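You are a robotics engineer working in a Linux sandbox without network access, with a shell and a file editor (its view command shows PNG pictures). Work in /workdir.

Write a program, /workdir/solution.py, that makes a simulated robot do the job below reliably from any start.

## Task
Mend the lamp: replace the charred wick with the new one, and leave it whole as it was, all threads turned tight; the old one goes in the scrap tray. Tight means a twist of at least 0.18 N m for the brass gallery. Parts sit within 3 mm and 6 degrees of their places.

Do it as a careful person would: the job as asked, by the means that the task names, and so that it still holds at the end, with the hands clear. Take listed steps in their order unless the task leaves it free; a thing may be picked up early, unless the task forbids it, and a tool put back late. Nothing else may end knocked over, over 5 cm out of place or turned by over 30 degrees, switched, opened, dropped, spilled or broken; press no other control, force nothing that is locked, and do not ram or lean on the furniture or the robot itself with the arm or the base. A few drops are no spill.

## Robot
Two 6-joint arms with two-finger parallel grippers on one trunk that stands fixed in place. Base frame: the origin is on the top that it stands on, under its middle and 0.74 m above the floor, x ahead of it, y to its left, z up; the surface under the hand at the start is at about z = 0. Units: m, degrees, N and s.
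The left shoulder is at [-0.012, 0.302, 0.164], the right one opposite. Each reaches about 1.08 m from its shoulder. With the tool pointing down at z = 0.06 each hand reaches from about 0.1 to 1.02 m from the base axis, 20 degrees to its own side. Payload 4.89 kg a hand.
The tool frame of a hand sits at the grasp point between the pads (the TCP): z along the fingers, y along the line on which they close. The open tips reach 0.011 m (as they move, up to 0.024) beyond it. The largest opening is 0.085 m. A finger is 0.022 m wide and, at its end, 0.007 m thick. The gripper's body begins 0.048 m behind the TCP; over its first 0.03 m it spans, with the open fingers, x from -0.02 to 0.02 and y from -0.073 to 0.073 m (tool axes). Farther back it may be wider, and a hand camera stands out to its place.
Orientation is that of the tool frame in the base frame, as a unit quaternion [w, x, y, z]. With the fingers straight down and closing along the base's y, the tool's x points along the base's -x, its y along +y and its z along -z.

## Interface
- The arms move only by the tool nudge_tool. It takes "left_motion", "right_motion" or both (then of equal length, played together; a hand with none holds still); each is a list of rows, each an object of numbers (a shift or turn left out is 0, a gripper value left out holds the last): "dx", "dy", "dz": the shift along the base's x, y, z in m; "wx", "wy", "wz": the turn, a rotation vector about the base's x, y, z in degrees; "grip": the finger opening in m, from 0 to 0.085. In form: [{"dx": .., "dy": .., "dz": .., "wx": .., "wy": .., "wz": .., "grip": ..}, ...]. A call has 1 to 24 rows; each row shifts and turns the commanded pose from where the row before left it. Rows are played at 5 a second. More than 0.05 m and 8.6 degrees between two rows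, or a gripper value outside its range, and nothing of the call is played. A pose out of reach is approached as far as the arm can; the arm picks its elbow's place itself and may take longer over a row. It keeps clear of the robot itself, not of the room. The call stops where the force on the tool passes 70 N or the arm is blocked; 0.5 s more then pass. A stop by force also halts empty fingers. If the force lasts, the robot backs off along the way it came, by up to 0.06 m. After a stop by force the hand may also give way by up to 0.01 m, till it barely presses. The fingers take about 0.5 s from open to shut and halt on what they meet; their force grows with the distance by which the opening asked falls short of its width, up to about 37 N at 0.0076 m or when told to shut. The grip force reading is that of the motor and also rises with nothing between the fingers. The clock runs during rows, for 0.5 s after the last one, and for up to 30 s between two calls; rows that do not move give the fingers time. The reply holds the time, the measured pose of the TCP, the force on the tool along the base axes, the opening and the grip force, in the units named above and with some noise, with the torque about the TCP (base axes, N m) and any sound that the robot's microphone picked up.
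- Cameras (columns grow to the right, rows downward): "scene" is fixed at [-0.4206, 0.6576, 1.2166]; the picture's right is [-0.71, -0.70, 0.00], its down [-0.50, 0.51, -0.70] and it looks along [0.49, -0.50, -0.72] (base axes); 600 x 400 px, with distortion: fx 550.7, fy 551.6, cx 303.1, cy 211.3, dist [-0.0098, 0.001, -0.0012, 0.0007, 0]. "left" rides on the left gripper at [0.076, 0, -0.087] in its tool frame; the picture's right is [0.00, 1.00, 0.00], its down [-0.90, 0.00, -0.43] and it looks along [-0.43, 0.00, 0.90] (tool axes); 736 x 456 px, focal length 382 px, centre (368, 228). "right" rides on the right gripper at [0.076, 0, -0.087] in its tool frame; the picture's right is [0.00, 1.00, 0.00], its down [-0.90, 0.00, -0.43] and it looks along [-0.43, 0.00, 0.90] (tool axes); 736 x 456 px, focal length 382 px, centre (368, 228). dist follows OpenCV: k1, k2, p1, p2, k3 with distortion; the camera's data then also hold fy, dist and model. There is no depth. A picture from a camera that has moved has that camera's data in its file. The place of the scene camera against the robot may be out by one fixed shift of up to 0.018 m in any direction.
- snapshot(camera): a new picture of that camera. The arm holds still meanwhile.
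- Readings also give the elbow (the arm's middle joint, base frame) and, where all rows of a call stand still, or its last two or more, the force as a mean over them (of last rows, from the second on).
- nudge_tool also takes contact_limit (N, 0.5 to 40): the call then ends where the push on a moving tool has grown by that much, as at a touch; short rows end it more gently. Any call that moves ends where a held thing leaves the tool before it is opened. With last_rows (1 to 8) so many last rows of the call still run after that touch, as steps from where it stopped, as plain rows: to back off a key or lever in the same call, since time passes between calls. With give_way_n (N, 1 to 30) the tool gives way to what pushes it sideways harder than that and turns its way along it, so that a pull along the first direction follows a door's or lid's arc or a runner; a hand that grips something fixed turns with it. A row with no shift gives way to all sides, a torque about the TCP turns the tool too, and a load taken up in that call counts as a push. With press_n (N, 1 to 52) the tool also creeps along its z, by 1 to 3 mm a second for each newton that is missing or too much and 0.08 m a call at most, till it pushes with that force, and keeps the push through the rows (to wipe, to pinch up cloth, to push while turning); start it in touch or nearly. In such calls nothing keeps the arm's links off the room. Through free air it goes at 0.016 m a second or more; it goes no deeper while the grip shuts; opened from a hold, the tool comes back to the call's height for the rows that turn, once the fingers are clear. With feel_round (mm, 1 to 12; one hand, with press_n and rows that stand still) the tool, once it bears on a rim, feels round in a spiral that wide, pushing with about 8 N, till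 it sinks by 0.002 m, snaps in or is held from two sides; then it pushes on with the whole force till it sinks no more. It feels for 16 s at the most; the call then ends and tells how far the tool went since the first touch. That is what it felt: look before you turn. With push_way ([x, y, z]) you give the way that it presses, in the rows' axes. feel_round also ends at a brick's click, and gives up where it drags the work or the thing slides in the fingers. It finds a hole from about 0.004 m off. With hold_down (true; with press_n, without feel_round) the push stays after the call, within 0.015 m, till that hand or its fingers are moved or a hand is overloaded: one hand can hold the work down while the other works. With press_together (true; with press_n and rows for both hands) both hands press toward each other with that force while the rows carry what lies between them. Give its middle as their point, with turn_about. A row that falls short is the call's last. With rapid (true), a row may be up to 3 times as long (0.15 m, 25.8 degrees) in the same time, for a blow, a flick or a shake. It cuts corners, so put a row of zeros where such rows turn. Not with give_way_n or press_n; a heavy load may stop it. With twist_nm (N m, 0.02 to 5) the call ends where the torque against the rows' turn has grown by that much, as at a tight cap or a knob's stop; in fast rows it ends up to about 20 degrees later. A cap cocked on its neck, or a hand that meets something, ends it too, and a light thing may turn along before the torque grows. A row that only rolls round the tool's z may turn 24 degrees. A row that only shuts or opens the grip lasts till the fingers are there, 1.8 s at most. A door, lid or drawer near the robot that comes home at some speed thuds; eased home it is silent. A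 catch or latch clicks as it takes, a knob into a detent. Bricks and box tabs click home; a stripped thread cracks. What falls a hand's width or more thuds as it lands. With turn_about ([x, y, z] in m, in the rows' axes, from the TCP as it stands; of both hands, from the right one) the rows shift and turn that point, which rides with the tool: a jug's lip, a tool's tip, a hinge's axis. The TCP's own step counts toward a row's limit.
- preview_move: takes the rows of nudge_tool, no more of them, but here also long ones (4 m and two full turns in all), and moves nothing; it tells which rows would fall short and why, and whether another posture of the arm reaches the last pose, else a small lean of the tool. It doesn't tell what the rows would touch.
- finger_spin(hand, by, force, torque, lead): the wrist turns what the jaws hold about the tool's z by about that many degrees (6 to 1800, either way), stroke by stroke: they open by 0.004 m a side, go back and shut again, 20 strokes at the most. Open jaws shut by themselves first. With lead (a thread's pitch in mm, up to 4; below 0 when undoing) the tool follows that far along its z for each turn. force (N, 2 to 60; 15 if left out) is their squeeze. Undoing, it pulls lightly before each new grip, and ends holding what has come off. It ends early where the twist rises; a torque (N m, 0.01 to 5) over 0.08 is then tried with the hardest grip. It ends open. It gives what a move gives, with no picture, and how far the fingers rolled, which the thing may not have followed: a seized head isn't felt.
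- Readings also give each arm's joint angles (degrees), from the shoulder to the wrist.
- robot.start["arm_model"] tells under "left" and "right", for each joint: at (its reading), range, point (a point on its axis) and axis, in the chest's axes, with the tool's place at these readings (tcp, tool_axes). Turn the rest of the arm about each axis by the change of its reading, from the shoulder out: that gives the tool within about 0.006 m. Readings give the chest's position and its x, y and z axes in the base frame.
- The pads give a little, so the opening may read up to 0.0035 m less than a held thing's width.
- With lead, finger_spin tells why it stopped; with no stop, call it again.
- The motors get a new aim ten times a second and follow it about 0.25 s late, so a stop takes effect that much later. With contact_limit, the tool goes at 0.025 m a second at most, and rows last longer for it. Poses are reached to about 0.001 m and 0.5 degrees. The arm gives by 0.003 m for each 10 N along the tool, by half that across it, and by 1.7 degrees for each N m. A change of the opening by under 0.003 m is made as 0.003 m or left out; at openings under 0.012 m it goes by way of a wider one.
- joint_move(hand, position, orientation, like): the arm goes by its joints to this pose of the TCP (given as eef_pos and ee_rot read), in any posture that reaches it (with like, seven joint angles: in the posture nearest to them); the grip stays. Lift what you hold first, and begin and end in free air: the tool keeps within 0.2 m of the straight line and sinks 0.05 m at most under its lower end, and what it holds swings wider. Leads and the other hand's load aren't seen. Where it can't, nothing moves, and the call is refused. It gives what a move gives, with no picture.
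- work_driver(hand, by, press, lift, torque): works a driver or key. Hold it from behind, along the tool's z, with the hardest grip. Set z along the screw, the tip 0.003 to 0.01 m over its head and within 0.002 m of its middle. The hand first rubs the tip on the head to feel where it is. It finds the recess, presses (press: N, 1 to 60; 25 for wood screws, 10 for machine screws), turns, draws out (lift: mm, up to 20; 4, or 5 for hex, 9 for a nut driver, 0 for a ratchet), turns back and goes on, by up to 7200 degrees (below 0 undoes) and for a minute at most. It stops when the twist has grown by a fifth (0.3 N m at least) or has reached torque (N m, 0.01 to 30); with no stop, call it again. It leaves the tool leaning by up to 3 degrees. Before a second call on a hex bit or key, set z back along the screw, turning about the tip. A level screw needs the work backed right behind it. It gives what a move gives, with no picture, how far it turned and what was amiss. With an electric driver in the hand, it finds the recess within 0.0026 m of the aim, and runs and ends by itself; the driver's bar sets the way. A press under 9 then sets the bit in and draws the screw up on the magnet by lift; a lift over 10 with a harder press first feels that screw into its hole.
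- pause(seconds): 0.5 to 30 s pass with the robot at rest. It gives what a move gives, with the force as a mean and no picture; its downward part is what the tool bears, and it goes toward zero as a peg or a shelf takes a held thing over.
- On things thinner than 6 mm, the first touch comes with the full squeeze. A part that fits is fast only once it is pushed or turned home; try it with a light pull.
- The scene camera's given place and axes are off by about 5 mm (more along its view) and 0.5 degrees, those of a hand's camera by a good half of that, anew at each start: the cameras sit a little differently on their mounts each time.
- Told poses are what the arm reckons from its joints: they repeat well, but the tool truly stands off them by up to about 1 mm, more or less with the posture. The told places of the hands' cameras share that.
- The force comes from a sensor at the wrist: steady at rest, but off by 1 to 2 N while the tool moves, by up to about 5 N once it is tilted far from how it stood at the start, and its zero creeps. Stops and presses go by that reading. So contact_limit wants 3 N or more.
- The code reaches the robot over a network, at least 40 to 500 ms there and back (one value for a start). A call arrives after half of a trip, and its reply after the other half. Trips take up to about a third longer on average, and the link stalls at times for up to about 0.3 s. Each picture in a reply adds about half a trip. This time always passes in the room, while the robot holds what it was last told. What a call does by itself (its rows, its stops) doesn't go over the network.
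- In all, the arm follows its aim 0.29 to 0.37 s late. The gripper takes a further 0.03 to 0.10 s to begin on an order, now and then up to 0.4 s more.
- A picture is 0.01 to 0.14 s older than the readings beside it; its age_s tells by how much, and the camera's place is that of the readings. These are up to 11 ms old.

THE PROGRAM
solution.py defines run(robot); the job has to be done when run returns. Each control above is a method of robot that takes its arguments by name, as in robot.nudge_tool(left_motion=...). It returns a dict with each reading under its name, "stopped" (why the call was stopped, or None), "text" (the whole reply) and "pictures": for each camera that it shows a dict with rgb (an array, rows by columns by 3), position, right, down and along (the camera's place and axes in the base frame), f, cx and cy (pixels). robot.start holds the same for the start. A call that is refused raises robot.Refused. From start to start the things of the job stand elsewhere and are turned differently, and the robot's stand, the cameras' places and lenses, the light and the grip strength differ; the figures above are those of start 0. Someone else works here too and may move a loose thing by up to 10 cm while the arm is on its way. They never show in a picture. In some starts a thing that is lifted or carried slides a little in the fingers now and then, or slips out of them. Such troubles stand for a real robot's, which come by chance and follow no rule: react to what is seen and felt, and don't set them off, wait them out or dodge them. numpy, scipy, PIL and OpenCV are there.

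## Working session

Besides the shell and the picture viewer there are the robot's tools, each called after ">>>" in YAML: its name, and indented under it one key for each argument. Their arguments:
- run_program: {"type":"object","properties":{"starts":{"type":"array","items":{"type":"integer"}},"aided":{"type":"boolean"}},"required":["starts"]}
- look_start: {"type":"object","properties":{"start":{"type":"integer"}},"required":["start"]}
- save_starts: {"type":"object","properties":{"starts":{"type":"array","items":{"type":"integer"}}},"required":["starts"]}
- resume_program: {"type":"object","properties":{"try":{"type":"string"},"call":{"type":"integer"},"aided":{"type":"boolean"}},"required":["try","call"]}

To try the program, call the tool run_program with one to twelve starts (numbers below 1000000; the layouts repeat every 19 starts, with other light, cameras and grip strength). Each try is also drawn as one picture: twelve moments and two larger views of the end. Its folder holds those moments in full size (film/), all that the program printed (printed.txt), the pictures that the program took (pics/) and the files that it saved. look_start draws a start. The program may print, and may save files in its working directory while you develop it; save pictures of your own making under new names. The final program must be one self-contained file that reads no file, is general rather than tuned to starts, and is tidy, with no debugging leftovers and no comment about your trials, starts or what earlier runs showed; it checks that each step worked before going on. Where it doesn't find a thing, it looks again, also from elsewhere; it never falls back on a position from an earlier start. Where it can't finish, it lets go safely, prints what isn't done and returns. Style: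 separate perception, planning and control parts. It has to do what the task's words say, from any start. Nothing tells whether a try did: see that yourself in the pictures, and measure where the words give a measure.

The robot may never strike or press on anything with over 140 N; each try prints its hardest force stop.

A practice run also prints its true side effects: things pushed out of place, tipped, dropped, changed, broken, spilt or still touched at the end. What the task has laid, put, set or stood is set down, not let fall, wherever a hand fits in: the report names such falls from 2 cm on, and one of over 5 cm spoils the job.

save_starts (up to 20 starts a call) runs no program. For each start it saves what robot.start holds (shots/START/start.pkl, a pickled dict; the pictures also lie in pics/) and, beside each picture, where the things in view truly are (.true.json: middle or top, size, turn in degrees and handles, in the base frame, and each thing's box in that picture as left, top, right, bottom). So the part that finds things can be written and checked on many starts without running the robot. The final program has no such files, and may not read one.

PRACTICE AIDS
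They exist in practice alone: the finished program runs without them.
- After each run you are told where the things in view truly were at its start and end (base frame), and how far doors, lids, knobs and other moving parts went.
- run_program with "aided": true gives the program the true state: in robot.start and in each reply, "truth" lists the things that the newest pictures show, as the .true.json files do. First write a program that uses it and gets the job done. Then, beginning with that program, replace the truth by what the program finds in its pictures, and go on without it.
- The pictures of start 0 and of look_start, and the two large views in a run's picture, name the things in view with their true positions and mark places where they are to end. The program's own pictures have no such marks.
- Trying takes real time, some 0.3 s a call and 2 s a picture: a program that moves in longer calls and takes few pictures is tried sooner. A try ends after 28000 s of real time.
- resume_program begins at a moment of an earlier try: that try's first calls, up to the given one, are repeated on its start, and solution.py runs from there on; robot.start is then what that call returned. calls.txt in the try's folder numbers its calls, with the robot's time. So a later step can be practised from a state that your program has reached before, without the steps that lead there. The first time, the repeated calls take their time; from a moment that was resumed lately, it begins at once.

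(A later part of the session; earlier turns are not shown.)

```bash
cd /workdir; cat src/c_percep.py
```

```text
# ---------------------------------------------------------------------------
# Perception
# ---------------------------------------------------------------------------

MOUNT_DOUBT = 0.012  # how far a hand's camera may be from its told place
STANDING_SLACK = (0.003, 0.003, 0.0005, 0, 0)
FREE_SLACK = (0.002, 0.002, 0.002, 0.04, 0.04)


class View:
    """A picture with its camera, and what is drawn from it: edges and colours."""

    def __init__(self, picture, mount=np.zeros(6), table_colour=None):
        self.rgb = picture["rgb"]
        self.told_axes = np.array([picture[k] for k in ("right", "down", "along")], float)
        self.told_eye = np.array(picture["position"], float)
        self.focal = float(picture["f"])
        self.centre = np.array([picture["cx"], picture["cy"]], float) - 0.5
        self.mount_at(mount)
        self.open = np.ones(self.rgb.shape[:2], np.uint8)
        self.open[[0, -1]] = self.open[:, [0, -1]] = 0
        light = cv2.GaussianBlur(np.log(self.rgb.astype(np.float32) + 20.0), (0, 0), 0.7)
        self.slopes = [cv2.Scharr(light, cv2.CV_32F, *order, scale=1 / 32) for order in ((1, 0), (0, 1))]
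        self.grain = self._grain()
        red, green, blue = cv2.split(np.log(cv2.GaussianBlur(self.rgb.astype(np.float32), (0, 0), 1.0) + 4.0))
        colours = np.dstack([red - blue, green - (red + blue) / 2, (red + green + blue) / 3])
        self.table_colour = self._table_colour(colours) if table_colour is None else table_colour
        self.colours = colours - self.table_colour
        self.bare = (self.colours[..., 0] < 0.17) & (np.abs(self.colours[..., 1]) < 0.06)

    def _grain(self):
        """For each pixel the doubled angle of the edge there, of length one if it is clear."""
        x, y = self.slopes
        parts = np.dstack([(x * x - y * y).sum(2), (2 * x * y).sum(2), (x * x + y * y).sum(2)])
        parts /= parts[..., 2:] + 6.0 * np.percentile(parts[::4, ::4, 2], 35) + 1e-6
        return cv2.GaussianBlur(parts[..., :2], (0, 0), 1.0)

    def _table_colour(self, colours):
        """The colour of the blue table top, which fills much of an overview."""
        pixels = colours[self.open > 0]
        pixels = pixels[pixels[:, 1] < 0.15]
        return np.median(pixels[pixels[:, 0] < np.percentile(pixels[:, 0], 8) + 0.15], axis=0)

    def covered_by(self, points):
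        """The pixels of the body that these points span."""
        return cv2.fillConvexPoly(np.zeros_like(self.open), cv2.convexHull(self.project(points).astype(np.int32)), 1)

    def behind(self, bodies):
        """This view without what the bodies hide; each is given by points that span it."""
        view = copy.copy(self)
        for points in bodies:
            view.open = view.open & ~self.covered_by(points)
        return view

    def into_tray(self, tray):
        """This view without the tray's walls, and with its empty floor made to look like bare table."""
        view, inner = self.behind([tray.box(TRAY_HEIGHT, 0.004)]), tray.box(TRAY_HEIGHT, -0.006)
        floor = self.open & self.covered_by(inner[::2] + TRAY_FLOOR * UP) & self.covered_by(inner[1::2])
        if floor.any():
            warmth = self.colours[..., 0]
            empty = (floor > 0) & (warmth < np.percentile(warmth[floor > 0], 30) + 0.08)
            view.open, view.bare, view.colours = view.open | floor, self.bare | empty, self.colours * ~empty[..., None]
        return view

    def mount_at(self, mount):
        """Corrects the told camera by a shift and a turn, both in its own axes."""
        self.mount = mount
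        self.eye = self.told_eye + mount[:3] @ self.told_axes
        self.axes = turn(mount[3:]) @ self.told_axes

    def project(self, points):
        local = (points - self.eye) @ self.axes.T
        return local[..., :2] / np.maximum(local[..., 2:], 1e-3) * self.focal + self.centre

    def index(self, pixels):
        """Rows and columns of the nearest pixels; those outside fall on the border."""
        rows, columns = self.open.shape
        return (np.clip(pixels[..., 1] + 0.5, 0, rows - 1).astype(int),
                np.clip(pixels[..., 0] + 0.5, 0, columns - 1).astype(int))

    def on_level(self, pixel, height):
        """Where the ray of a pixel meets a level plane."""
        ray = np.r_[(pixel - self.centre) / self.focal, 1.0] @ self.axes
        return self.eye + ray * (height - self.eye[2]) / min(ray[2], -1e-3)

    def outline(self, shape, pose, pixels_apart=2.5):
        """The shape's edges in this picture: points in its own frame, and pixel normals."""
        frame = tipped(pose.axis)
        spacing = pixels_apart * np.linalg.norm(self.eye - pose.at(shape.height / 2)) / self.focal
        points, directions = shape.edges((self.eye - pose.foot) @ frame, spacing)
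        world = pose.foot + points @ frame.T
        along = unit(self.project(world + 1e-4 * directions @ frame.T) - self.project(world) + 1e-9)
        return points, np.c_[-along[:, 1], along[:, 0]]

    def nearest_edges(self, pixels, normals, reach):
        """Per pixel the best edge along its normal: how far off it is, and how clear."""
        steps = np.arange(-reach - 0.25, reach + 0.3, 0.25)
        line = (pixels[:, None] + normals[:, None] * steps[:, None]).astype(np.float32)
        x, y = (cv2.remap(s, line[..., 0], line[..., 1], cv2.INTER_CUBIC) for s in self.slopes)
        nx, ny = normals[:, 0, None, None], normals[:, 1, None, None]
        across, along = np.linalg.norm(x * nx + y * ny, axis=2), np.linalg.norm(y * nx - x * ny, axis=2)
        peak = (across[:, 1:-1] >= across[:, :-2]) & (across[:, 1:-1] > across[:, 2:])
        merit = np.sqrt(across[:, 1:-1]) * peak * np.exp(-0.5 * (steps[1:-1] / reach) ** 2)
        each, best = np.arange(len(pixels)), merit.argmax(axis=1) + 1
        low, top, high = (across[each, best + k] for k in (-1, 0, 1))
        off = steps[best] + 0.125 * np.clip((high - low) / (2 * top - low - high + 1e-9), -1, 1)
        clear = (top ** 2 - along[each, best] ** 2) / (top ** 2 + along[each, best] ** 2 + 0.012 ** 2)
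        return off, np.maximum(clear, 0) * (merit.max(axis=1) > 0) * self.open[self.index(pixels)]


def adjust(shape, views, pose, slack, mount_slack=None, reaches=(3.0, 2.0, 1.5, 1.5)):
    """Fits the shape's pose to the edges in the pictures, and the camera's mount if asked.

    slack holds how far each of the five values of Pose.moved may be off. Returns
    the pose and the share of the shape's edges that the pictures bear out.
    """
    slack = np.r_[slack, [] if mount_slack is None else mount_slack]
    free = np.flatnonzero(slack)
    change = np.zeros(len(slack))
    mount = views[0].mount

    def pixels(values, outlines):
        moved = pose.moved(values)
        for view in views if mount_slack is not None else ():
            view.mount_at(mount + values[5:])
        frame = tipped(moved.axis)
        return [view.project(moved.foot + points @ frame.T) for view, (points, _) in zip(views, outlines)]

    for reach in reaches:
        outlines = [view.outline(shape, pose.moved(change)) for view in views]
        normals = np.vstack([n for _, n in outlines])
        here = pixels(change, outlines)
        off, clear = np.hstack([view.nearest_edges(p, n, reach) for view, p, (_, n) in zip(views, here, outlines)])
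        slopes = np.column_stack([
            ((np.vstack(pixels(change + 0.01 * slack[k] * np.eye(len(slack))[k], outlines))
              - np.vstack(here)) * normals).sum(axis=1) * 100 for k in free])
        step = np.zeros(len(free))
        for _ in range(6):
            weight = 0.3 * clear ** 2 / (1 + ((off - slopes @ step) / (0.35 * reach)) ** 2) ** 2
            step = np.linalg.solve(slopes.T @ (slopes * weight[:, None]) + np.eye(len(free)),
                                   slopes.T @ (weight * off) - change[free] / slack[free])
        change[free] += step * slack[free]
    shown = np.hstack([view.open[view.index(p)] for view, p in zip(views, pixels(change, outlines))])
    borne_out = (clear > 0.6) & (np.abs(off - slopes @ step) < 1.0)
    return pose.moved(change), borne_out.sum() / max(shown.sum(), 0.6 * len(shown), 1)


def edge_scores(view, shape, pose, shifts):
    """How well the shape's edges lie on the picture's, for each shift of the pose."""
    points, normals = view.outline(shape, pose.moved(np.r_[shifts.mean(axis=0), 0, 0]))
    keep = slice(None, None, 1 + len(points) // 160)
    world = (pose.foot + points[keep] @ tipped(pose.axis).T).astype(np.float32)
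    nx, ny = normals[keep].T
    where = view.index(view.project(world + shifts[:, None].astype(np.float32)))
    found, shown = view.grain[where], view.open[where]
    agreement = (found[..., 0] * (nx * nx - ny * ny) + found[..., 1] * (2 * nx * ny)) * shown
    return agreement.sum(axis=1) / np.maximum(shown.sum(axis=1), 0.6 * len(world) + 1)


def search(view, shape, pose, radius):
    """The level shifts of the pose, up to radius, that fit the picture best, as (score, pose)."""
    step = 2.0 * np.linalg.norm(view.eye - pose.at(shape.height)) / view.focal
    ticks = step * np.arange(-int(radius / step), int(radius / step) + 1)
    scores = np.zeros((len(ticks), len(ticks)), np.float32)
    blocks = np.array_split(np.arange(len(ticks)), 1 + len(ticks) // 40)
    for rows in blocks:
        for columns in blocks:
            x, y = np.meshgrid(ticks[rows], ticks[columns], indexing="ij")
            shifts = np.c_[x.ravel(), y.ravel(), np.zeros(x.size)]
            scores[np.ix_(rows, columns)] = edge_scores(view, shape, pose, shifts).reshape(x.shape)
    peaks = np.argwhere(scores == cv2.dilate(scores, np.ones((5, 5), np.uint8)))
    peaks = peaks[np.argsort(-scores[tuple(peaks.T)])]
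    return [(scores[i, j], pose.moved(np.array([ticks[i], ticks[j], 0, 0, 0]))) for i, j in peaks[:3]]


def candidates(view, shape, guesses, radius, slack, count=3):
    """The likeliest poses round the guesses, refined, as (pose, share of edges borne out); the best first."""
    peaks = sorted((peak for guess in guesses for peak in search(view, shape, guess, radius)), key=lambda p: -p[0])
    return sorted((adjust(shape, [view], pose, slack) for _, pose in peaks[:count]), key=lambda fit: -fit[1])


def upright(view, shape, place, radius, doubt):
    """The pose and share of a thing standing near the place, for a camera up to doubt nearer or farther than told."""
    guesses = [standing(level(place, height)) for height in np.arange(-doubt, doubt + 0.001, 0.004)]
    return candidates(view, shape, guesses, radius, (0.003, 0.003, 0.0005 + doubt / 5, 0, 0))[0]


def calibrate(views, shape, guess):
    """The hand camera's true mount, from pictures of one thing taken all round it."""
    seen = [upright(view, shape, guess.foot, 0.015, MOUNT_DOUBT)[0].foot for view in views]
    rows = np.vstack([np.c_[np.eye(3)[:, :2], -view.told_axes.T] for view in views])
    solution = np.linalg.lstsq(rows, np.hstack(seen), rcond=None)[0]
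    for view in views:
        view.mount_at(view.mount + np.r_[solution[2:], 0, 0, 0])
    pose, share = adjust(shape, views, standing(level(solution)), (0.002, 0.002, 0, 0, 0),
                         (0.003, 0.003, 0.003, 0.4, 0.4, 0.4), (4.0, 3.0, 2.0, 1.5, 1.5))
    return views[0].mount, pose, share


def in_fingers(view, tool, shape, held):
    """How a thing sits between the fingers, in the tool's frame, and the share of edges borne out.

    held is how it sat before. Its weight may have drawn it straight down; a knock may also have
    shifted it sideways between the flat pads, or swung it about the closing line.
    """
    def best_shift(pose, shifts):
        scores = edge_scores(view, shape, pose, shifts)
        return scores.max(), Pose(pose.foot + shifts[scores.argmax()], pose.axis)

    before = tool.to_base(held)
    drops = np.arange(-0.006, shape.height / 2, 0.0005)[:, None] * -UP
    drawn = adjust(shape, [view], best_shift(before, drops)[1], (0.0005, 0.0005, 0.002, 0.015, 0.015))
    shifts = np.vstack([drops[::2] + x * tool.rotation[:, 0] for x in np.arange(-0.008, 0.0081, 0.0005)])
    pads = tool.backed(-0.012).position
    swings = [turn(angle * tool.rotation[:, 1]) for angle in range(-20, 21, 5)]
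    guesses = [best_shift(Pose(pads + swing @ (before.foot - pads), swing @ before.axis), shifts) for swing in swings]
    knocked = adjust(shape, [view], max(guesses, key=lambda guess: guess[0])[1], FREE_SLACK)
    pose, share = knocked if knocked[1] > drawn[1] + 0.2 else drawn
    return tool.to_tool(pose), share


def in_lamp(view, part, lamp):
    """The pose of the lamp's topmost part, in its seat or askew on it; None if it is not there."""
    seat = standing(level(lamp.foot, part.seat))
    rises = np.arange(0, 0.0141, 0.0005)[:, None] * UP
    risen = standing(seat.foot + rises[edge_scores(view, part.shape, seat, rises).argmax()])
    fits = [adjust(part.shape, [view], pose, (0.0007, 0.0007, 0.001, 0.02, 0.02)) for pose in (seat, risen)]
    fits.append(candidates(view, part.shape, [standing(seat.foot + 0.004 * UP)], 0.012, FREE_SLACK)[0])
    pose, share = fits[np.argmax([fit[1] - handicap for fit, handicap in zip(fits, (0.0, 0.05, 0.15))])]
    too_warm = colour_of(view, part.shape, pose)[0] > part.colours[1][0] + 0.25  # the brass below shows instead
    return pose if share > part.plain and not too_warm else None


def colour_of(view, shape, pose):
    """The middling colour of what the shape covers in the picture."""
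    points, _ = view.outline(shape, pose)
    inside = view.project(pose.foot + points @ tipped(pose.axis).T)
    where = view.index(inside + 0.15 * (inside.mean(axis=0) - inside))
    return np.median(view.colours[where], axis=0)


def sightings(view, part):
    """Rough places on the table of patches that have the part's colour and about its size."""
    low, high = part.colours
    patches = ((view.colours > low) & (view.colours < high)).all(axis=2) & (view.open > 0)
    patches = cv2.morphologyEx(patches.astype(np.uint8), cv2.MORPH_CLOSE, np.ones((3, 3), np.uint8))
    _, _, boxes, middles = cv2.connectedComponentsWithStats(patches)
    size = np.hypot(2 * part.shape.radius, part.shape.height)
    places = []
    for box, middle in zip(boxes[1:], middles[1:]):
        place = view.on_level(middle, part.shape.height / 2)
        scale = (place - view.eye) @ view.axes[2] / view.focal
        if box[4] * scale ** 2 > 0.06 * size ** 2 and 0.35 * size < box[2:4].max() * scale < 1.7 * size:
            places.append(level(place))
    return places


def stands_out(view, shape, pose, radius):
    """The pose, shifted by up to radius, that best fills a patch on bare table, as (score up to 1, pose)."""
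    middle = pose.at(shape.height / 2)
    pixel, scale = view.project(middle), view.focal / max((middle - view.eye) @ view.axes[2], 0.1)
    rings = np.clip(view.project(shape.rings(pose)) - pixel, -400, 400)
    border, reach = int(0.004 * scale) + 1, int(radius * scale)
    half = int(np.abs(rings).max()) + border + 1
    inside = np.zeros((2 * half + 1, 2 * half + 1), np.float32)
    for pair in zip(rings, rings[1:]):
        cv2.fillConvexPoly(inside, cv2.convexHull(np.round(np.vstack(pair) + half).astype(np.int32)), 1)
    around = cv2.dilate(inside, None, iterations=border) - inside
    covered = view.open * (np.float32(0.5) - view.bare)
    window = cv2.getRectSubPix(covered, (2 * (half + reach) + 1,) * 2, tuple(pixel))
    scores = cv2.matchTemplate(window, inside / inside.sum() - around / around.sum(), cv2.TM_CCORR)
    _, best, _, where = cv2.minMaxLoc(scores)
    return best, Pose(pose.foot + view.on_level(pixel + where - reach, middle[2]) - middle, pose.axis)


def recognise(view, part, guesses, radius):
    """The part resting as in one of the guesses and within radius of it, as (pose, share); or None."""
    lying = abs(guesses[0].axis[2]) < 0.999
    low, high = np.array(part.colours)[:, :2]
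    for pose, share in candidates(view, part.shape, guesses, radius, FREE_SLACK if lying else STANDING_SLACK):
        hue = colour_of(view, part.shape, pose)[:2]
        clear = share > part.plain + 0.04 and (hue > low).all() and (hue < high).all()
        if clear or (tilt_of(pose.axis) > 30 and share > 0.3 and stands_out(view, part.shape, pose, 0.0)[0] > 0.6):
            return (band_at_foot(view, pose) if part is NEW_WICK else pose), share
    return None


def band_at_foot(view, pose):
    """The pose of a new wick, turned round if its brass band shows at the other end."""
    towards = view.eye - pose.at(SLEEVE.height / 2)
    outwards = unit(towards - (towards @ pose.axis) * pose.axis)
    ends = [pose.at(height) + (SLEEVE.radius - 0.002) * outwards for height in (0.0025, SLEEVE.height - 0.0025)]
    foot, top = view.colours[view.index(view.project(np.array(ends)))][:, 0]
    if abs(pose.axis[2]) > 0.9:  # the lower end only mirrors the table
        foot, top = (NEW_WICK.colours[1][0], top) if pose.axis[2] > 0 else (foot, NEW_WICK.colours[1][0])
    return Pose(pose.at(SLEEVE.height), -pose.axis) if top > foot else pose


def floor_under(point, tray):
    return level(point, TRAY_FLOOR if tray.contains(point) else 0.0)


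def loose_fits(view, part, near, tray):
    """Every (merit, pose) in which the view shows the part; the merit counts its edges and its patch.

    The part is looked for standing and fallen wherever its colour shows, and standing widely round near.
    """
    shape, inside = part.shape, view.into_tray(tray)
    fits = [] if near is None else [recognise(inside, part, [standing(level(near))], 0.15)]
    for place in sightings(inside, part):
        floor = floor_under(place, tray)
        fits.append(recognise(view if floor[2] else inside, part, [standing(floor)], 0.03))
        for tilt in part.fallen:
            poses = [shape.resting(floor, tilt, yaw) for yaw in range(0, 360 if tilt < 180 else 1, 4)]
            ranked = sorted((stands_out(inside, shape, pose, 0.02) for pose in poses), key=lambda fit: -fit[0])
            if ranked[0][0] > 0.5:
                fits.append(recognise(inside, part, [pose for _, pose in ranked[:6]], 0.005))
    return [(share + max(stands_out(inside, shape, pose, 0.0)[0], 0.6), pose) for pose, share in filter(None, fits)]


@dataclass
class Rectangle:
    """A footprint on the table; its length lies along yaw."""
    middle: np.ndarray
    yaw: float
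    size: tuple

    def local(self, points):
        return (points - self.middle) @ turn(self.yaw * UP)

    def contains(self, point, margin=0.0):
        return (np.abs(self.local(point)[:2]) < np.divide(self.size, 2) + margin).all()

    def point(self, along, across):
        return self.middle + along * heading(self.yaw) + across * heading(self.yaw + 90)

    def box(self, height, margin):
        """The corners of a box of this height on the footprint, with a margin all round."""
        along, across = np.divide(self.size, 2) + margin
        corners = product((-along, along), (-across, across), (0.0, height))
        return np.array([self.point(a, b) + z * UP for a, b, z in corners])


class TableMap:
    """A level plane seen from above: 1 where bare table showed through it, -1 where not, 0 unseen."""
    CELL = 0.005

    def __init__(self, views, height=0.0):
        x, y = np.meshgrid(np.arange(-0.2, 0.85, self.CELL), np.arange(-0.9, 0.9, self.CELL), indexing="ij")
        self.points = np.dstack([x, y, np.zeros_like(x)])
        self.cells = np.zeros(x.shape, np.float32)
        for view in views:
            where = view.index(view.project(self.points + height * UP))
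            shown = view.open[where] > 0
            self.cells[shown & (self.cells == 0)] = -1
            self.cells[shown & view.bare[where]] = 1
        self.far_edge = x[(self.cells > 0).sum(axis=1) > 40].max(initial=0.0)

    def still_bare(self, view, place, radius):
        """Whether a new picture shows nothing on the table round the place; notes it if it does."""
        disc = np.linalg.norm(self.points - place, axis=2) < radius
        covered = cv2.erode(view.open, np.ones((15, 15), np.uint8)) & ~view.bare
        bare = covered[view.index(view.project(self.points[disc]))].sum() * self.CELL ** 2 < 0.0001
        if not bare:
            self.cells[disc] = -1
        return bare

    def find_rectangle(self, size, yaws, allowed, open_side=False):
        """The covered rectangle with bare table round it, and how clear it is (2 at best).

        With open_side, the long side to the left of yaw need not border on bare table.
        """
        half = int(np.hypot(*size) / 2 / self.CELL) + 4
        ticks = self.CELL * np.arange(-half, half + 1)
        grid = np.dstack(np.meshgrid(ticks, ticks, [0.0], indexing="ij"))[:, :, :3]
        best = (None, -np.inf)
        for yaw in yaws:
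            local = grid @ turn(yaw * UP)
            beyond = (np.abs(local[..., :2]) - np.divide(size, 2)).max(axis=2)
            counted = local[..., 1] < (0.0 if open_side else np.inf)
            inside, outside = (beyond < 0) & (beyond > -0.03) & counted, (beyond > 0) & (beyond < 0.02) & counted
            scores = cv2.filter2D(self.cells, -1, outside / outside.sum() - inside / inside.sum())
            cell = np.unravel_index(np.where(allowed, scores, -np.inf).argmax(), scores.shape)
            if scores[cell] > best[1]:
                best = (Rectangle(self.points[cell], yaw, size), scores[cell])
        return best
```

```bash
cd /workdir; cat src/d_plan.py
```

```text
# ---------------------------------------------------------------------------
# Planning
# ---------------------------------------------------------------------------

def chain(start, end, radius, count):
    """Spheres, as rows of x, y, z and radius, along a line."""
    return np.c_[np.linspace(start, end, count), np.full(count, radius)]


def sphere_gaps(points, spheres):
    """For each point its distance from the nearest of the spheres."""
    return (np.linalg.norm(points[:, None] - spheres[:, :3], axis=2) - spheres[:, 3]).min(axis=1, initial=np.inf)


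def finger_tip(opening):
    """How far the finger tips reach beyond the grasp point."""
    return np.interp(opening, [0.024, 0.054, 0.07, 0.085], [0.0245, 0.0206, 0.017, 0.011])


def hand_spheres(tool, opening):
    """Spheres that cover the fingers, the gripper's body and the camera."""
    tip, gap = finger_tip(opening), opening / 2
    half = [(x, gap + 0.005, tip - back, 0.006) for x in (-0.006, 0.006) for back in (0.006, 0.016, 0.028)]
    half += [(0, gap + 0.014, tip - 0.045, 0.017), (0, 0.026 + 0.6 * gap, -0.045, 0.021),
             (0, 0.045, -0.068, 0.021), (0.08, 0.02, -0.102, 0.026)]
    body = [(0, 0, -0.068, 0.021), (0, 0, -0.112, 0.04), (0, 0, -0.15, 0.045), (0, 0, -0.195, 0.045),
            (0.045, 0, -0.125, 0.025)]
    spheres = np.vstack([half, np.array(half) * [1, -1, 1, 1], body])
    return np.c_[tool.position + spheres[:, :3] @ tool.rotation.T, spheres[:, 3]]


def finger_screens(tool, opening):
    """For each finger the corners of a body that covers it in the hand camera's picture."""
    tip, gap = finger_tip(opening) + 0.002, opening / 2
    pad = [(x, y, z) for x in (-0.012, 0.012) for y in (gap - 0.001, gap + 0.009) for z in (tip, tip - 0.04)]
    link = [(x, y, z) for x in (-0.02, 0.02) for y, z in
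            ((gap + 0.003, tip - 0.035), (gap + 0.026, tip - 0.035), (0.075, -0.055), (gap + 0.003, -0.055))]
    return [tool.position + np.array(corners) * [1, side, 1] @ tool.rotation.T
            for corners in (pad, link) for side in (-1, 1)]


def pad_screens(tool, opening):
    """Only the near halves of the pads, which is all that hides a thing between them."""
    tip, gap = finger_tip(opening) + 0.001, opening / 2
    pad = [(x, y, z) for x in (0.004, 0.012) for y in (gap - 0.0003, gap + 0.012) for z in (tip, tip - 0.038)]
    return [tool.position + np.array(pad) * [1, side, 1] @ tool.rotation.T for side in (-1, 1)]


class Linkage:
    """The geometry of one arm with its elbow up."""
    UPPER, FORE, ASIDE, KNUCKLE, WRIST = 0.425, 0.392, 0.134, 0.1, 0.242

    def __init__(self, start, side):
        self.shoulder = np.add(start["chest position"], start["arm_model"][side]["point"][0])
        self.hand = 1.0 if side == "right" else -1.0

    def plane(self, tool):
        """The azimuth of the plane in which the arm bends."""
        wrist = level(tool.backed(self.WRIST).position - self.shoulder)
        return bearing(wrist) - self.hand * np.degrees(np.arcsin(min(1.0, self.ASIDE / np.linalg.norm(wrist))))

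    def roll(self, tool):
        """The last joint's angle: nought with the camera on the shoulder's side."""
        upright = tipped(-tool.rotation[:, 2]).T @ tool.rotation
        return wrap(bearing(upright[:, 0]) - self.plane(tool) - 180.0)

    def posed(self, position, roll, back=UP):
        """The hand at this place and roll, with its back end pointing the given way."""
        plane = self.plane(Tool(position, tipped(back) @ facing(0.0)))
        return Tool(position, tipped(back) @ facing(plane + 180.0 + roll))

    def spheres(self, tool, opening):
        """Spheres that cover the arm from the shoulder to the finger tips."""
        ahead = heading(self.plane(tool))
        aside = self.hand * np.cross(UP, ahead)
        wrist = tool.backed(self.WRIST).position
        knuckle = wrist - self.KNUCKLE * unit(self.hand * np.cross(tool.rotation[:, 2], aside))
        reach = knuckle - self.ASIDE * aside - self.shoulder
        span = np.linalg.norm(reach)
        cosine = (self.UPPER ** 2 + span ** 2 - self.FORE ** 2) / (2 * self.UPPER * span)
        rise = np.arctan2(reach[2], reach @ ahead) + np.arccos(np.clip(cosine, -1.0, 1.0))
        elbow = self.shoulder + self.UPPER * (np.cos(rise) * ahead + np.sin(rise) * UP)
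        return np.vstack([chain(self.shoulder + 0.138 * aside, elbow + 0.138 * aside, 0.065, 8),
                          chain(elbow, self.shoulder + reach, 0.05, 9),
                          chain(self.shoulder + reach, knuckle, 0.05, 4), chain(knuckle, wrist, 0.055, 3),
                          hand_spheres(tool, opening)])

    def sweep(self, start, goal, step):
        """Poses from start to goal on an arc round the shoulder, one for each row."""
        def values(tool):
            offset = tool.position - self.shoulder
            return np.r_[bearing(offset), np.hypot(*offset[:2]), offset[2], self.roll(tool), -tool.rotation[:, 2]]
        first, last = values(start), values(goal)
        count = max(1, int(np.linalg.norm(goal.position - start.position) / step))
        while True:
            tools = [self.posed(self.shoulder + v[1] * heading(v[0]) + v[2] * UP, v[3], unit(v[4:]))
                     for v in np.linspace(first, last, count + 1)]
            rows = np.array([difference(a, b) for a, b in zip(tools, tools[1:])])
            excess = max(np.linalg.norm(rows[:, :3], axis=1).max() / step,
                         np.linalg.norm(rows[:, 3:], axis=1).max() / 8.0)
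            if excess <= 1.0:
                return tools[1:]
            count = int(count * excess) + 1


def difference(start, goal):
    """The shift and the turn that take one pose of the hand to another."""
    return np.r_[goal.position - start.position,
                 Rotation.from_matrix(goal.rotation @ start.rotation.T).as_rotvec(degrees=True)]


def straight(start, goal, step):
    """Poses from start to goal on a straight line, one for each row."""
    way = difference(start, goal)
    count = int(max(np.linalg.norm(way[:3]) / step, np.linalg.norm(way[3:]) / 8.0)) + 1
    return [Tool(start.position + way[:3] * k / count, turn(way[3:] * k / count) @ start.rotation)
            for k in range(1, count + 1)]


def arriving(tool):
    """The end of a way that leads to a pose in free air."""
    return [tool]


def entering(tool):
    """The end of a way that comes in along the fingers."""
    return [tool.backed(back) for back in (0.15, 0.11, 0.07, 0.03, 0.0)]


def lowering(tool):
    """The end of a way that comes down from above."""
    return [tool.shifted(height * UP) for height in (0.1, 0.06, 0.03, 0.0)]


def likeness(one, other):
    """1 for equal poses of the hand, falling towards 0 as they differ."""
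    way = difference(one, other)
    return float(np.exp(-np.sum((way / ([0.03] * 3 + [15.0, 15.0, 60.0])) ** 2)))


@dataclass
class Load:
    """A part in the fingers, with its pose in the tool's frame."""
    part: Part
    pose: Pose
    width: float

    @property
    def lean(self):
        """The angle between the part's axis and the fingers."""
        return tilt_of(-self.pose.axis)

    def setting(self, pose, near):
        """The pose of the hand that puts the part into this pose, turned least from the rotation near."""
        rotation = tipped(pose.axis, near @ self.pose.axis) @ near
        return Tool(pose.foot - rotation @ self.pose.foot, rotation)


def grasp_of(part, pose, azimuth, lean=0.0, sunk=0.008):
    """The pose of the hand that takes the part; a leaning hand reaches across its axis by sunk."""
    rotation = tipped(pose.axis) @ facing(azimuth, lean)
    fingers, tip = rotation[:, 2], finger_tip(part.width)
    across = fingers - (fingers @ pose.axis) * pose.axis
    tips = pose.at(part.hold - tip + 0.009 * np.linalg.norm(across)) + sunk * across
    return Tool(tips - tip * fingers, rotation)


def grasps(part, pose, floor):
    """The ways of taking a loose part, as (cost, tool); the cheap ones let the hand stand it upright."""
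    tilt, yaw = tilt_of(pose.axis), bearing(pose.axis)
    if tilt < 30:
        return [(abs(lean) / 12, grasp_of(part, pose, azimuth, lean))
                for azimuth in range(0, 360, 15) for lean in (0, 12, -12, 24, -24, 36)]
    if tilt > 150:
        foot_up, lean = standing(pose.at(part.shape.height) + 0.004 * UP), 125 - max(part.lying)
        return [(0.0, grasp_of(part, foot_up, azimuth, side * lean, 0.004))
                for azimuth in range(0, 360, 15) for side in (1, -1)]
    options = [(max(lean, tilt - lean) / 20 + 3 * (lean > 70) - 200 * sunk,
                grasp_of(part, pose, yaw + 90 + 90 * side, side * lean, sunk))
               for side in (1, -1) for lean in range(25, 126, 10) for sunk in (0.008, 0.006, 0.004, 0.002)]
    return [(cost, tool) for cost, tool in options if tilt_of(-tool.rotation[:, 2]) < 62
            and tool.backed(-finger_tip(part.width)).position[2] - 0.011 * abs(tool.rotation[2, 0]) > floor + 0.002]


class World:
    """What is known to stand where, and the room that this leaves for the working arm."""
    MAST = np.vstack([chain((0.01, 0, 0.1), (-0.15, 0, 0.72), 0.025, 16),
                      chain((-0.06, 0, 0.085), (0.055, 0, 0.085), 0.035, 5), [[0, 0, 0.02, 0.055]]])

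    def __init__(self, linkage):
        self.linkage = linkage
        self.lamp = self.tray = self.leaflet = self.table = None
        self.fitted = [OLD_WICK, GALLERY, THIMBLE, CHIMNEY, SHADE]
        self.loose = {}
        self.other_arm = np.zeros((0, 4))

    @property
    def lamp_shape(self):
        return lamp_with(*self.fitted)

    def forget(self, part):
        self.loose.pop(part, None)
        self.fitted = [other for other in self.fitted if other is not part]

    def is_seated(self, part, pose):
        return np.linalg.norm(pose.foot - level(self.lamp.foot, part.seat)) < 0.0027 and tilt_of(pose.axis) < 5

    def neighbours(self, part):
        """The parked parts that stand close to this loose one, the nearest first."""
        middle = self.loose[part].at(part.shape.height / 2)[None]
        gaps = {other: other.shape.distance(pose, middle)[0] for other, pose in self.loose.items()}
        return [other for other in sorted(gaps, key=gaps.get) if other not in (part, OLD_WICK) and gaps[other] < 0.12]

    def bodies(self, apart_from):
        """For each tall thing but this part, points that span it."""
        bodies = [part.shape.hull(pose, 0.002) for part, pose in self.loose.items() if part is not apart_from]
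        if self.leaflet is not None:
            cut = [(-LEAFLET_SIZE[1] / 2, 0.0), (LEAFLET_SIZE[1] / 2, 0.0), LEAFLET_TOP]
            bodies.append(np.array([self.leaflet.point(end * LEAFLET_SIZE[0], across) + height * UP
                                    for end in (-0.5, 0.5) for across, height in cut]))
        return bodies + [self.lamp_shape.hull(self.lamp, 0.002)]

    def gaps(self, spheres, apart_from=()):
        """For each sphere its distance from the nearest thing."""
        points = spheres[:, :3]
        gaps = [sphere_gaps(points, self.MAST), sphere_gaps(points, self.other_arm)]
        gaps += [part.shape.distance(pose, points) for part, pose in self.loose.items() if part not in apart_from]
        if self.lamp is not None and FONT not in apart_from:
            gaps.append(self.lamp_shape.distance(self.lamp, points))
        if self.table is not None:
            gaps.append(self.table.far_edge - points[:, 0])
        if self.tray is not None:
            beyond = (np.abs(self.tray.local(points)[:, :2]) - np.divide(TRAY_SIZE, 2)).max(axis=1)
            gaps.append(np.hypot(beyond, np.maximum(points[:, 2] - TRAY_HEIGHT, 0)))
        if self.leaflet is not None:
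            along, across, height = self.leaflet.local(points).T
            run, rise = unit(np.array([LEAFLET_TOP[0] + LEAFLET_SIZE[1] / 2, LEAFLET_TOP[1]]))
            face = run * height - rise * (across + LEAFLET_SIZE[1] / 2)
            cut = np.max([face, across - LEAFLET_SIZE[1] / 2, height - LEAFLET_TOP[1]], axis=0)
            gaps.append(np.hypot(np.maximum(cut, 0), np.maximum(np.abs(along) - LEAFLET_SIZE[0] / 2, 0)) - 0.008)
        return np.min(gaps, axis=0) - spheres[:, 3]

    def clearance(self, tools, opening, load=None, apart_from=()):
        """The least room round the working arm in these poses."""
        spheres = np.vstack([self.linkage.spheres(tool, opening) for tool in tools])
        if (spheres[:, 2] - spheres[:, 3]).min() < 0.001:
            return -1.0
        if load is not None:
            points = np.vstack([load.part.shape.hull(tool.to_base(load.pose)) for tool in tools])
            spheres = np.vstack([spheres, np.c_[points, np.zeros(len(points))]])
        return self.gaps(spheres, apart_from).min()

    def route(self, start, goal, opening, load, step):
        """Poses that lead up from start, over everything on the table and down to goal."""
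        def depth(tool):
            spheres = hand_spheres(tool, opening)
            lowest = (spheres[:, 2] - spheres[:, 3]).min()
            if load is not None:
                lowest = min(lowest, load.part.shape.hull(tool.to_base(load.pose))[:, 2].min())
            return tool.position[2] - lowest

        over = max(CHIMNEY.shape.height, self.lamp_shape.height) + 0.03 + max(depth(start), depth(goal))
        best, most = None, -np.inf
        for height in max(over, start.position[2], goal.position[2]) + np.arange(0, 0.19, 0.03):
            first, last = (Tool(level(tool.position, height), tool.rotation) for tool in (start, goal))
            arc = self.linkage.sweep(first, last, step)
            room = self.clearance(arc[::2], opening, load)
            if room > most + 0.002:
                best, most = straight(start, first, step) + [first] + arc + [last] + straight(last, goal, step), room
            if room > 0.015:
                break
        return best, most

    def roomy(self, options, approach, opening, load=None, apart_from=()):
        """Those of the (cost, tool) options that leave room for the approach; tight ones cost more."""
        kept = []
        for cost, tool in options:
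            roll = abs(self.linkage.roll(tool))
            room = self.clearance(approach(tool), opening, load, apart_from) if roll < 150 else 0.0
            if room > 0.003:
                kept.append((cost + roll / 900 + max(0.0, 0.035 - room) / 0.012, tool))
        return kept

    def over_lamp(self, height, roll):
        return self.linkage.posed(level(self.lamp.foot, height), roll)

    def free_rolls(self, height, opening):
        """The ends of the widest range through which the hand can roll over the lamp."""
        runs = [[]]
        for roll in range(-150, 151, 15):
            if self.clearance([self.over_lamp(height, roll)], opening, apart_from=(FONT,)) > 0.005:
                runs[-1].append(roll)
            else:
                runs.append([])
        widest = max(runs, key=len)
        if len(widest) < 7:
            raise Blocked("there is no room for the hand to turn over the lamp")
        return widest[0], widest[-1]

    def free_spots(self, part):
        """Places on bare table for setting the part down, the best first."""
        bare = cv2.distanceTransform((self.table.cells > 0).astype(np.uint8), cv2.DIST_L2, 5) * self.table.CELL
        spots = self.table.points[::3, ::3][bare[::3, ::3] > part.shape.radius + 0.03]
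        from_shoulder = np.linalg.norm(level(self.linkage.shoulder) - spots, axis=1)
        spots = spots[(from_shoulder > 0.33) & (from_shoulder < 0.7) & (spots[:, 0] > 0.2)]
        room = np.min([self.gaps(np.c_[spots + height * UP, np.full(len(spots), radius)])
                       for height, radius in ((0.02, part.shape.radius), (0.11, 0.06), (0.2, 0.06))], axis=0)
        cost = np.linalg.norm(spots - level(self.lamp.foot), axis=1) - 8 * np.minimum(room, 0.11)
        return spots[np.argsort(cost)][:120:20]

    def settings(self, load, place, step):
        """Ways of putting the load down here, as (cost, tool).

        Upright is best. A cramped arm leaves it a little tipped, so that it rights itself, and
        a part that is held crosswise may be laid down where it is easier to take.
        """
        part, options = load.part, []
        for near in map(facing, range(0, 360, step)):
            yaw = bearing(near @ load.pose.axis) if load.lean > 10 else bearing(place - self.linkage.shoulder)
            options.append((0.0, load.setting(standing(place), near)))
            if part.steady:
                options.append((2.0, load.setting(part.shape.resting(place, part.steady, yaw), near)))
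            for tilt in part.lying if load.lean > 45 else ():
                lying = part.shape.resting(place, tilt, yaw)
                again = [(3.0 + tilt / 18, grasp_of(part, lying, yaw + 180, tilt - 35, 0.0))]
                options += [(cost, load.setting(lying, near)) for cost, _ in self.roomy(again, entering, part.width)]
        return options
```

```bash
cd /workdir; cat src/e_ctrl.py src/z_debug.py; cat show.sh
```

```text
# ---------------------------------------------------------------------------
# Control
# ---------------------------------------------------------------------------

class Arm:
    """One arm with its fingers and its camera."""
    STILL = np.zeros(6)
    WIDE = 0.085

    def __init__(self, robot, side):
        self.robot, self.side, self.reply = robot, side, robot.start
        self.linkage = Linkage(robot.start, side)
        self.aim = self.tool  # the commanded pose, round which the measured one scatters
        self.mount, self.table_colour = np.zeros(6), None
        self.load = None

    def reading(self, name):
        return np.array(self.reply[f"{self.side}_{name}"], float)

    @property
    def tool(self):
        return Tool(self.reading("eef_pos"), Rotation.from_quat(np.roll(self.reading("ee_rot"), -1)).as_matrix())

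    @property
    def opening(self):
        return float(self.reading("opening"))

    @property
    def carried(self):
        """The pose of the load in the base frame."""
        return self.tool.to_base(self.load.pose)

    @property
    def roll(self):
        return self.linkage.roll(self.tool)

    @property
    def torque(self):
        """The twist on the hand about the upright, anticlockwise from above."""
        return float(self.reading("ft_torque")[2])

    def _call(self, control, **arguments):
        try:
            return getattr(self.robot, control)(**arguments)
        except self.robot.Refused as refusal:
            raise Trouble(f"the robot refused a call ({refusal})") from refusal

    def _motion(self, rows):
        keys = ("dx", "dy", "dz", "wx", "wy", "wz")
        return {f"{self.side}_motion": [dict(zip(keys, map(float, row))) for row in rows]}

    def _rows(self, tools):
        return [difference(a, b) for a, b in zip([self.aim] + tools, tools)]

    def play(self, rows, **options):
        """Plays rows of shifts and turns; returns whether they were stopped on the way."""
        rows = np.array(rows)
        rows[:, :3] = np.diff(rows[:, :3].cumsum(axis=0).round(4), axis=0, prepend=0)  # whole tenths of a millimetre
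        for first in range(0, len(rows), 24):
            self.reply = self._call("nudge_tool", **self._motion(rows[first:first + 24]), **options)
            for row in rows[first:first + 24]:
                self.aim = Tool(self.aim.position + row[:3], turn(row[3:]) @ self.aim.rotation)
            stopped = self.reply["stopped"] or ""
            astray = "press_n" not in options and np.linalg.norm(self.aim.position - self.tool.position) > 0.012
            if stopped or astray:
                self.aim = self.tool
            if self.load and ("left the tool" in stopped or self.opening < self.load.width - 0.005):
                name, self.load = self.load.part.name, None
                raise Trouble(f"the {name} slipped out of the fingers")
            if stopped:
                return True
            if astray:
                raise Trouble(f"the {self.side} hand did not get where it was sent")
        return False

    def can_follow(self, route, ends):
        sample = route[::-(1 + len(route) // 18)][::-1] + ends
        return "fall short" not in self._call("preview_move", **self._motion(self._rows(sample)))["text"]

    def follow(self, tools):
        """Moves through free air along these poses, and makes good what it misses the last one by."""
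        for _ in range(3):
            if self.play(self._rows(tools) + [self.STILL]):
                break
            miss = difference(self.aim, self.tool)
            if np.linalg.norm(miss[:3]) < 0.0018 and np.linalg.norm(miss[3:]) < 1.5:
                self.aim = Tool(self.aim.position + 0.2 * miss[:3], turn(0.2 * miss[3:]) @ self.aim.rotation)
                return
            self.aim = self.tool
            tools = straight(self.aim, tools[-1], 0.01)
        raise Trouble(f"the {self.side} hand was held up on its way")

    def move(self, goal, step=0.025):
        self.follow(straight(self.aim, goal, step))

    def slide(self, shift, step, limit=None):
        """Shifts the hand in a straight line; with a limit in newtons, returns whether it met that force."""
        start, way, count = self.aim, unit(shift), int(np.linalg.norm(shift) / step) + 1
        met = self.play([np.r_[shift / count, 0, 0, 0]] * count, **({} if limit is None else {"contact_limit": limit}))
        if met and "row's line" in self.reply["stopped"]:
            self.aim = start.shifted(way * (way @ (self.tool.position - start.position)))
        return met

    def twist(self, degrees, step, **options):
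        """Rolls the hand about its fingers, anticlockwise from above; returns how far, and if it was stopped."""
        count, before = int(np.ceil(abs(degrees) / step)) or 1, self.roll
        rows = [np.r_[0, 0, 0, -self.aim.rotation[:, 2] * degrees / count]] * count
        met = self.play([self.STILL] * (3 if "press_n" in options else 0) + rows, **options)
        self.aim = Tool(level(self.aim.position, self.tool.position[2]), self.aim.rotation)
        return abs(self.roll - before), met

    def open_to(self, opening):
        self.reply = self._call("nudge_tool", **{f"{self.side}_motion": [{"grip": float(min(opening, self.WIDE))}]})

    def grip(self, part, pose):
        """Shuts the fingers on the part that stands in this pose."""
        width = part.width_in(pose)
        self.open_to(width - 0.01 if width > 0.022 else 0.0)
        if abs(self.opening - width) > 0.0045:
            raise Trouble(f"the fingers did not shut on the {part.name}")
        held = self.tool.to_tool(pose)
        self.load = Load(part, Pose(held.foot * [1, 0, 1], unit(held.axis * [1, 0, 1])), self.opening)

    def let_go(self):
        self.load = None
        self.open_to(self.opening + 0.014)

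    def look(self):
        """Takes a picture, measures the load in it, and returns the view of all the rest."""
        picture = self._call("snapshot", camera=self.side)["pictures"][self.side]
        view = View(picture, self.mount, self.table_colour)
        self.table_colour = view.table_colour
        bodies = finger_screens(self.tool, self.opening)
        if self.load:
            shape, between_pads = self.load.part.shape, view.behind(pad_screens(self.tool, self.opening))
            pose, share = in_fingers(between_pads, self.tool, shape, self.load.pose)
            if share > 0.3:
                self.load.pose = pose
            bodies.append(shape.hull(self.carried))
        return view.behind(bodies)


class Mover:
    """Brings the working hand about without touching anything."""

    def __init__(self, arm, other, world):
        self.arm, self.other, self.world = arm, other, world

    def rest_other(self):
        """Folds the other arm upright and turns its bulk away from the work."""
        other, linkage = self.other, self.other.linkage
        rest = linkage.posed(level(linkage.shoulder, 0.68) + 0.26 * heading(130), -30.0)
        other.follow(linkage.sweep(other.aim, rest, 0.045))
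        self.world.other_arm = linkage.spheres(rest, Arm.WIDE)

    def _way(self, ends, opening):
        """Poses that lead to the first of the ends, if the arm can follow them and go on through the rest."""
        arm, way = self.arm, difference(self.arm.aim, ends[0])
        if np.linalg.norm(way[:2]) < 0.02 and np.linalg.norm(way[3:]) < 20:
            route, room = straight(arm.aim, ends[0], 0.025), np.inf
        else:
            route, room = self.world.route(arm.aim, ends[0], opening, arm.load, 0.03 if arm.load else 0.045)
        return route if room > 0 and arm.can_follow(route, ends[1:]) else None

    def travel(self, goal):
        route = self._way([goal], self.arm.opening)
        if route is None:
            raise Blocked("there is no clear way for the hand")
        self.arm.follow(route)

    def choose(self, options, approach, opening, apart_from=()):
        """The cheapest of the (cost, tool) options that the arm can reach, with a little to spare."""
        options = self.world.roomy(options, approach, opening, self.arm.load, apart_from)
        for _ in range(min(len(options), 50)):
            tool = options.pop(np.argmin([cost for cost, _ in options]))[1]
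            if self._way(approach(tool) + [tool.shifted(-0.012 * UP)], opening):
                return tool
            options = [(cost + likeness(tool, other), other) for cost, other in options]
        raise Blocked("the hand cannot get there")

    def go_to_best(self, options, apart_from=()):
        self.travel(self.choose(options, arriving, self.arm.opening, apart_from))

    def go_over(self, place, height, apart_from=()):
        """Brings the hand upright over the place, or as near to that as there is room for."""
        self.go_to_best([(abs(roll - 60) / 120 + 20 * rise, self.arm.linkage.posed(level(place, height + rise), roll))
                         for roll in range(-120, 121, 30) for rise in (0.0, 0.08)], apart_from)

    def withdraw(self):
        """Takes the hand up and away from the things."""
        self.go_over(self.arm.linkage.shoulder + 0.34 * heading(35), 0.42)

# ---- development only
import pickle, traceback, time as _time
np.set_printoptions(suppress=True,precision=2,linewidth=200)
class Spy:
    def __init__(s,robot):
        s.r=robot; s.start=robot.start; s.Refused=robot.Refused; s.log=[]; s.n=0; s.T={}; s.rel={}; s.last=robot.start; s.m=None; s.events=[]; s.troubles=[]
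        s.note(robot.start,'start')
    def note(s,r,name):
        if 'right_eef_pos' in r: s.last=r
        tcp=np.array(s.last['right_eef_pos']); q=s.last['right_ee_rot']; R=Rotation.from_quat(list(q[1:])+[q[0]]).as_matrix()
        for t in r.get('truth') or []:
            if 'centre' not in t: continue
            n=t['name']; c=np.array(t['centre']); old=s.T.get(n); s.T[n]=t
            held=s.m and s.m.arm.load and s.m.arm.load.part.name.split()[-1] in n and (('wick' not in n) or s.m.arm.load.part.name==n)
            if held:
                rel=(c-tcp)@R
                if n in s.rel and (np.linalg.norm(rel-s.rel[n][0])>0.002 or abs(t['tilt']-s.rel[n][1])>2):
                    s.ev('SLIDE %s %s -> %s tilt %s at %s'%(n,s.rel[n][0]*1000,rel*1000,t['tilt'],tcp)); del s.rel[n]
                s.rel.setdefault(n,(rel,t['tilt']))
            else:
                if old and (np.linalg.norm(c-old['centre'])>0.003 or abs(t['tilt']-old['tilt'])>3):
                    s.ev('MOVE %s %s -> %s tilt %s yaw %s->%s tcp %s'%(n,old['centre'],t['centre'],t['tilt'],old['yaw'],t['yaw'],tcp))
                s.rel.pop(n,None)
    def ev(s,x):
        x='#%d t=%.0f %s'%(s.n,s.last['time_s'],x); s.events.append(x); print('EVENT',x)
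    def __getattr__(s,name):
        def call(**kw):
            r=getattr(s.r,name)(**kw); s.n+=1
            k={a:b for a,b in r.items() if a!='pictures'}
            if r.get('pictures'): k['pictures']={c:{a:b for a,b in p.items() if a!='rgb'} for c,p in r['pictures'].items()}
            s.log.append((name,kw,k)); s.note(r,name)
            if name=='nudge_tool' and 'right_motion' in kw:
                m=kw['right_motion']; tot=[sum(x.get(a,0) for x in m) for a in('dx','dy','dz','wz')]
                print('   #%d t=%.0f n=%d d=%s %s-> %s F %s Tz %s op %s %s %s %s'%(s.n,r['time_s'],len(m),np.array(tot)*[1000,1000,1000,1],{a:b for a,b in kw.items() if a!='right_motion'} or m[0].get('grip',''),np.array(r['right_eef_pos'])*1000,r['right_contact_force'],r['right_ft_torque'][2],r['right_opening'],r['right_grip_force'],(r['stopped'] or '')[:90],[ (a,r[a]) for a in r if 'sound' in a or 'reach' in a or 'heard' in a] or ''))
            if name=='preview_move': print('   #%d preview'%s.n,r['text'][:150])
            return r
        return call
def _trace(cls,name,show=None):
    f=getattr(cls,name)
    def g(self,*a,**k):
        if not show: print('>>',name,*[getattr(x,'name',getattr(x,'__name__','')) for x in a])
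        r=f(self,*a,**k)
        if show: show(self,r,*a)
        return r
    setattr(cls,name,g)
for _n in ('take','park','scrap','fit','back_off','review','give_up','unscrew','screw_tight'): _trace(Mender,_n)
for _n in ('survey','calibrate','locate','search'): _trace(Scout,_n)
_last={}
def _cand(*a,**k):
    r=_cand0(*a,**k); _last['q']=[round(float(f[1]),2) for f in r]; return r
_cand0=candidates; candidates=_cand
_trace(Scout,'find_lamp',lambda s,r,*a:print('  lamp',r,s.world.lamp and s.world.lamp.foot*1000,_last.get('q')))
_trace(Scout,'find_tray',lambda s,r,*a:print('  tray',r,s.world.tray))
_trace(Scout,'find_loose',lambda s,r,p,*a:print('  found',p.name,r,r and (s.world.loose[p].foot*1000,s.world.loose[p].axis)))
_trace(Scout,'is_in_place',lambda s,r,p:print('  inplace',p.name,r,s.world.loose[p].foot*1000,s.world.loose[p].axis,_last.get('q')))
_trace(Mover,'choose',lambda s,r,*a:print('  chose',r.position*1000,'roll %.0f lean %.0f'%(s.arm.linkage.roll(r),tilt_of(-r.rotation[:,2]))))
_trace(Mender,'insert',lambda s,r,p,o:print('  INSERT',p.name,r,'%.1f'%((s.arm.carried.foot[2]-p.seat)*1000)) or r or _spy[-1].troubles.append('stuck '+p.name))
_if=in_fingers
def in_fingers(*a):
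    r=_if(*a); print('  held',r[0].foot*1000,np.degrees(r[0].axis[:2]),'q %.2f'%r[1]); return r
_il=in_lamp
def in_lamp(v,p,l):
    r=_il(v,p,l); print('  top',p.name,r and ((r.foot-level(l.foot,p.seat))*1000,'%.1f'%tilt_of(r.axis))); return r
_cal=calibrate
def calibrate(*a):
    r=_cal(*a); print('  calib %.2f'%r[2]); return r
_ti=Trouble.__init__; _spy=[]
def _t2(self,*a):
    _ti(self,*a); print('TROUBLE',*a)
    if _spy: _spy[-1].troubles.append('#%d %s'%(_spy[-1].n,a[0]))
Trouble.__init__=_t2
_run=run
def run(robot):
    spy=Spy(robot); _spy.append(spy); init=Mender.__init__
    def i2(self,r): init(self,r); spy.m=self
    Mender.__init__=i2; t=_time.process_time()
    try: _run(spy)
    except Exception as e: spy.troubles.append(repr(e)); traceback.print_exc(file=__import__('sys').stdout)
    finally:
        pickle.dump(({a:b for a,b in robot.start.items() if a!='pictures'},spy.log),open('log.pkl','wb'))
        print('mount',spy.m.arm.mount*([1000]*3+[1]*3),'cpu %.0f'%(_time.process_time()-t)); print(' '*2700); print('EVENTS',len(spy.events),'TROUBLES',spy.troubles)
show () 
{ 
    sed -n "/>> DROP $2/,\$p" runs/$1/printed.txt | grep -v '^   #' | grep -v '^ *$' | grep -v '^EVENTS\|^Setback\|^>> \(back_off\|search\|take\)' | cut -c1-170 | uniq -c | sed 's/^ *1 //' | head -$3
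}
```

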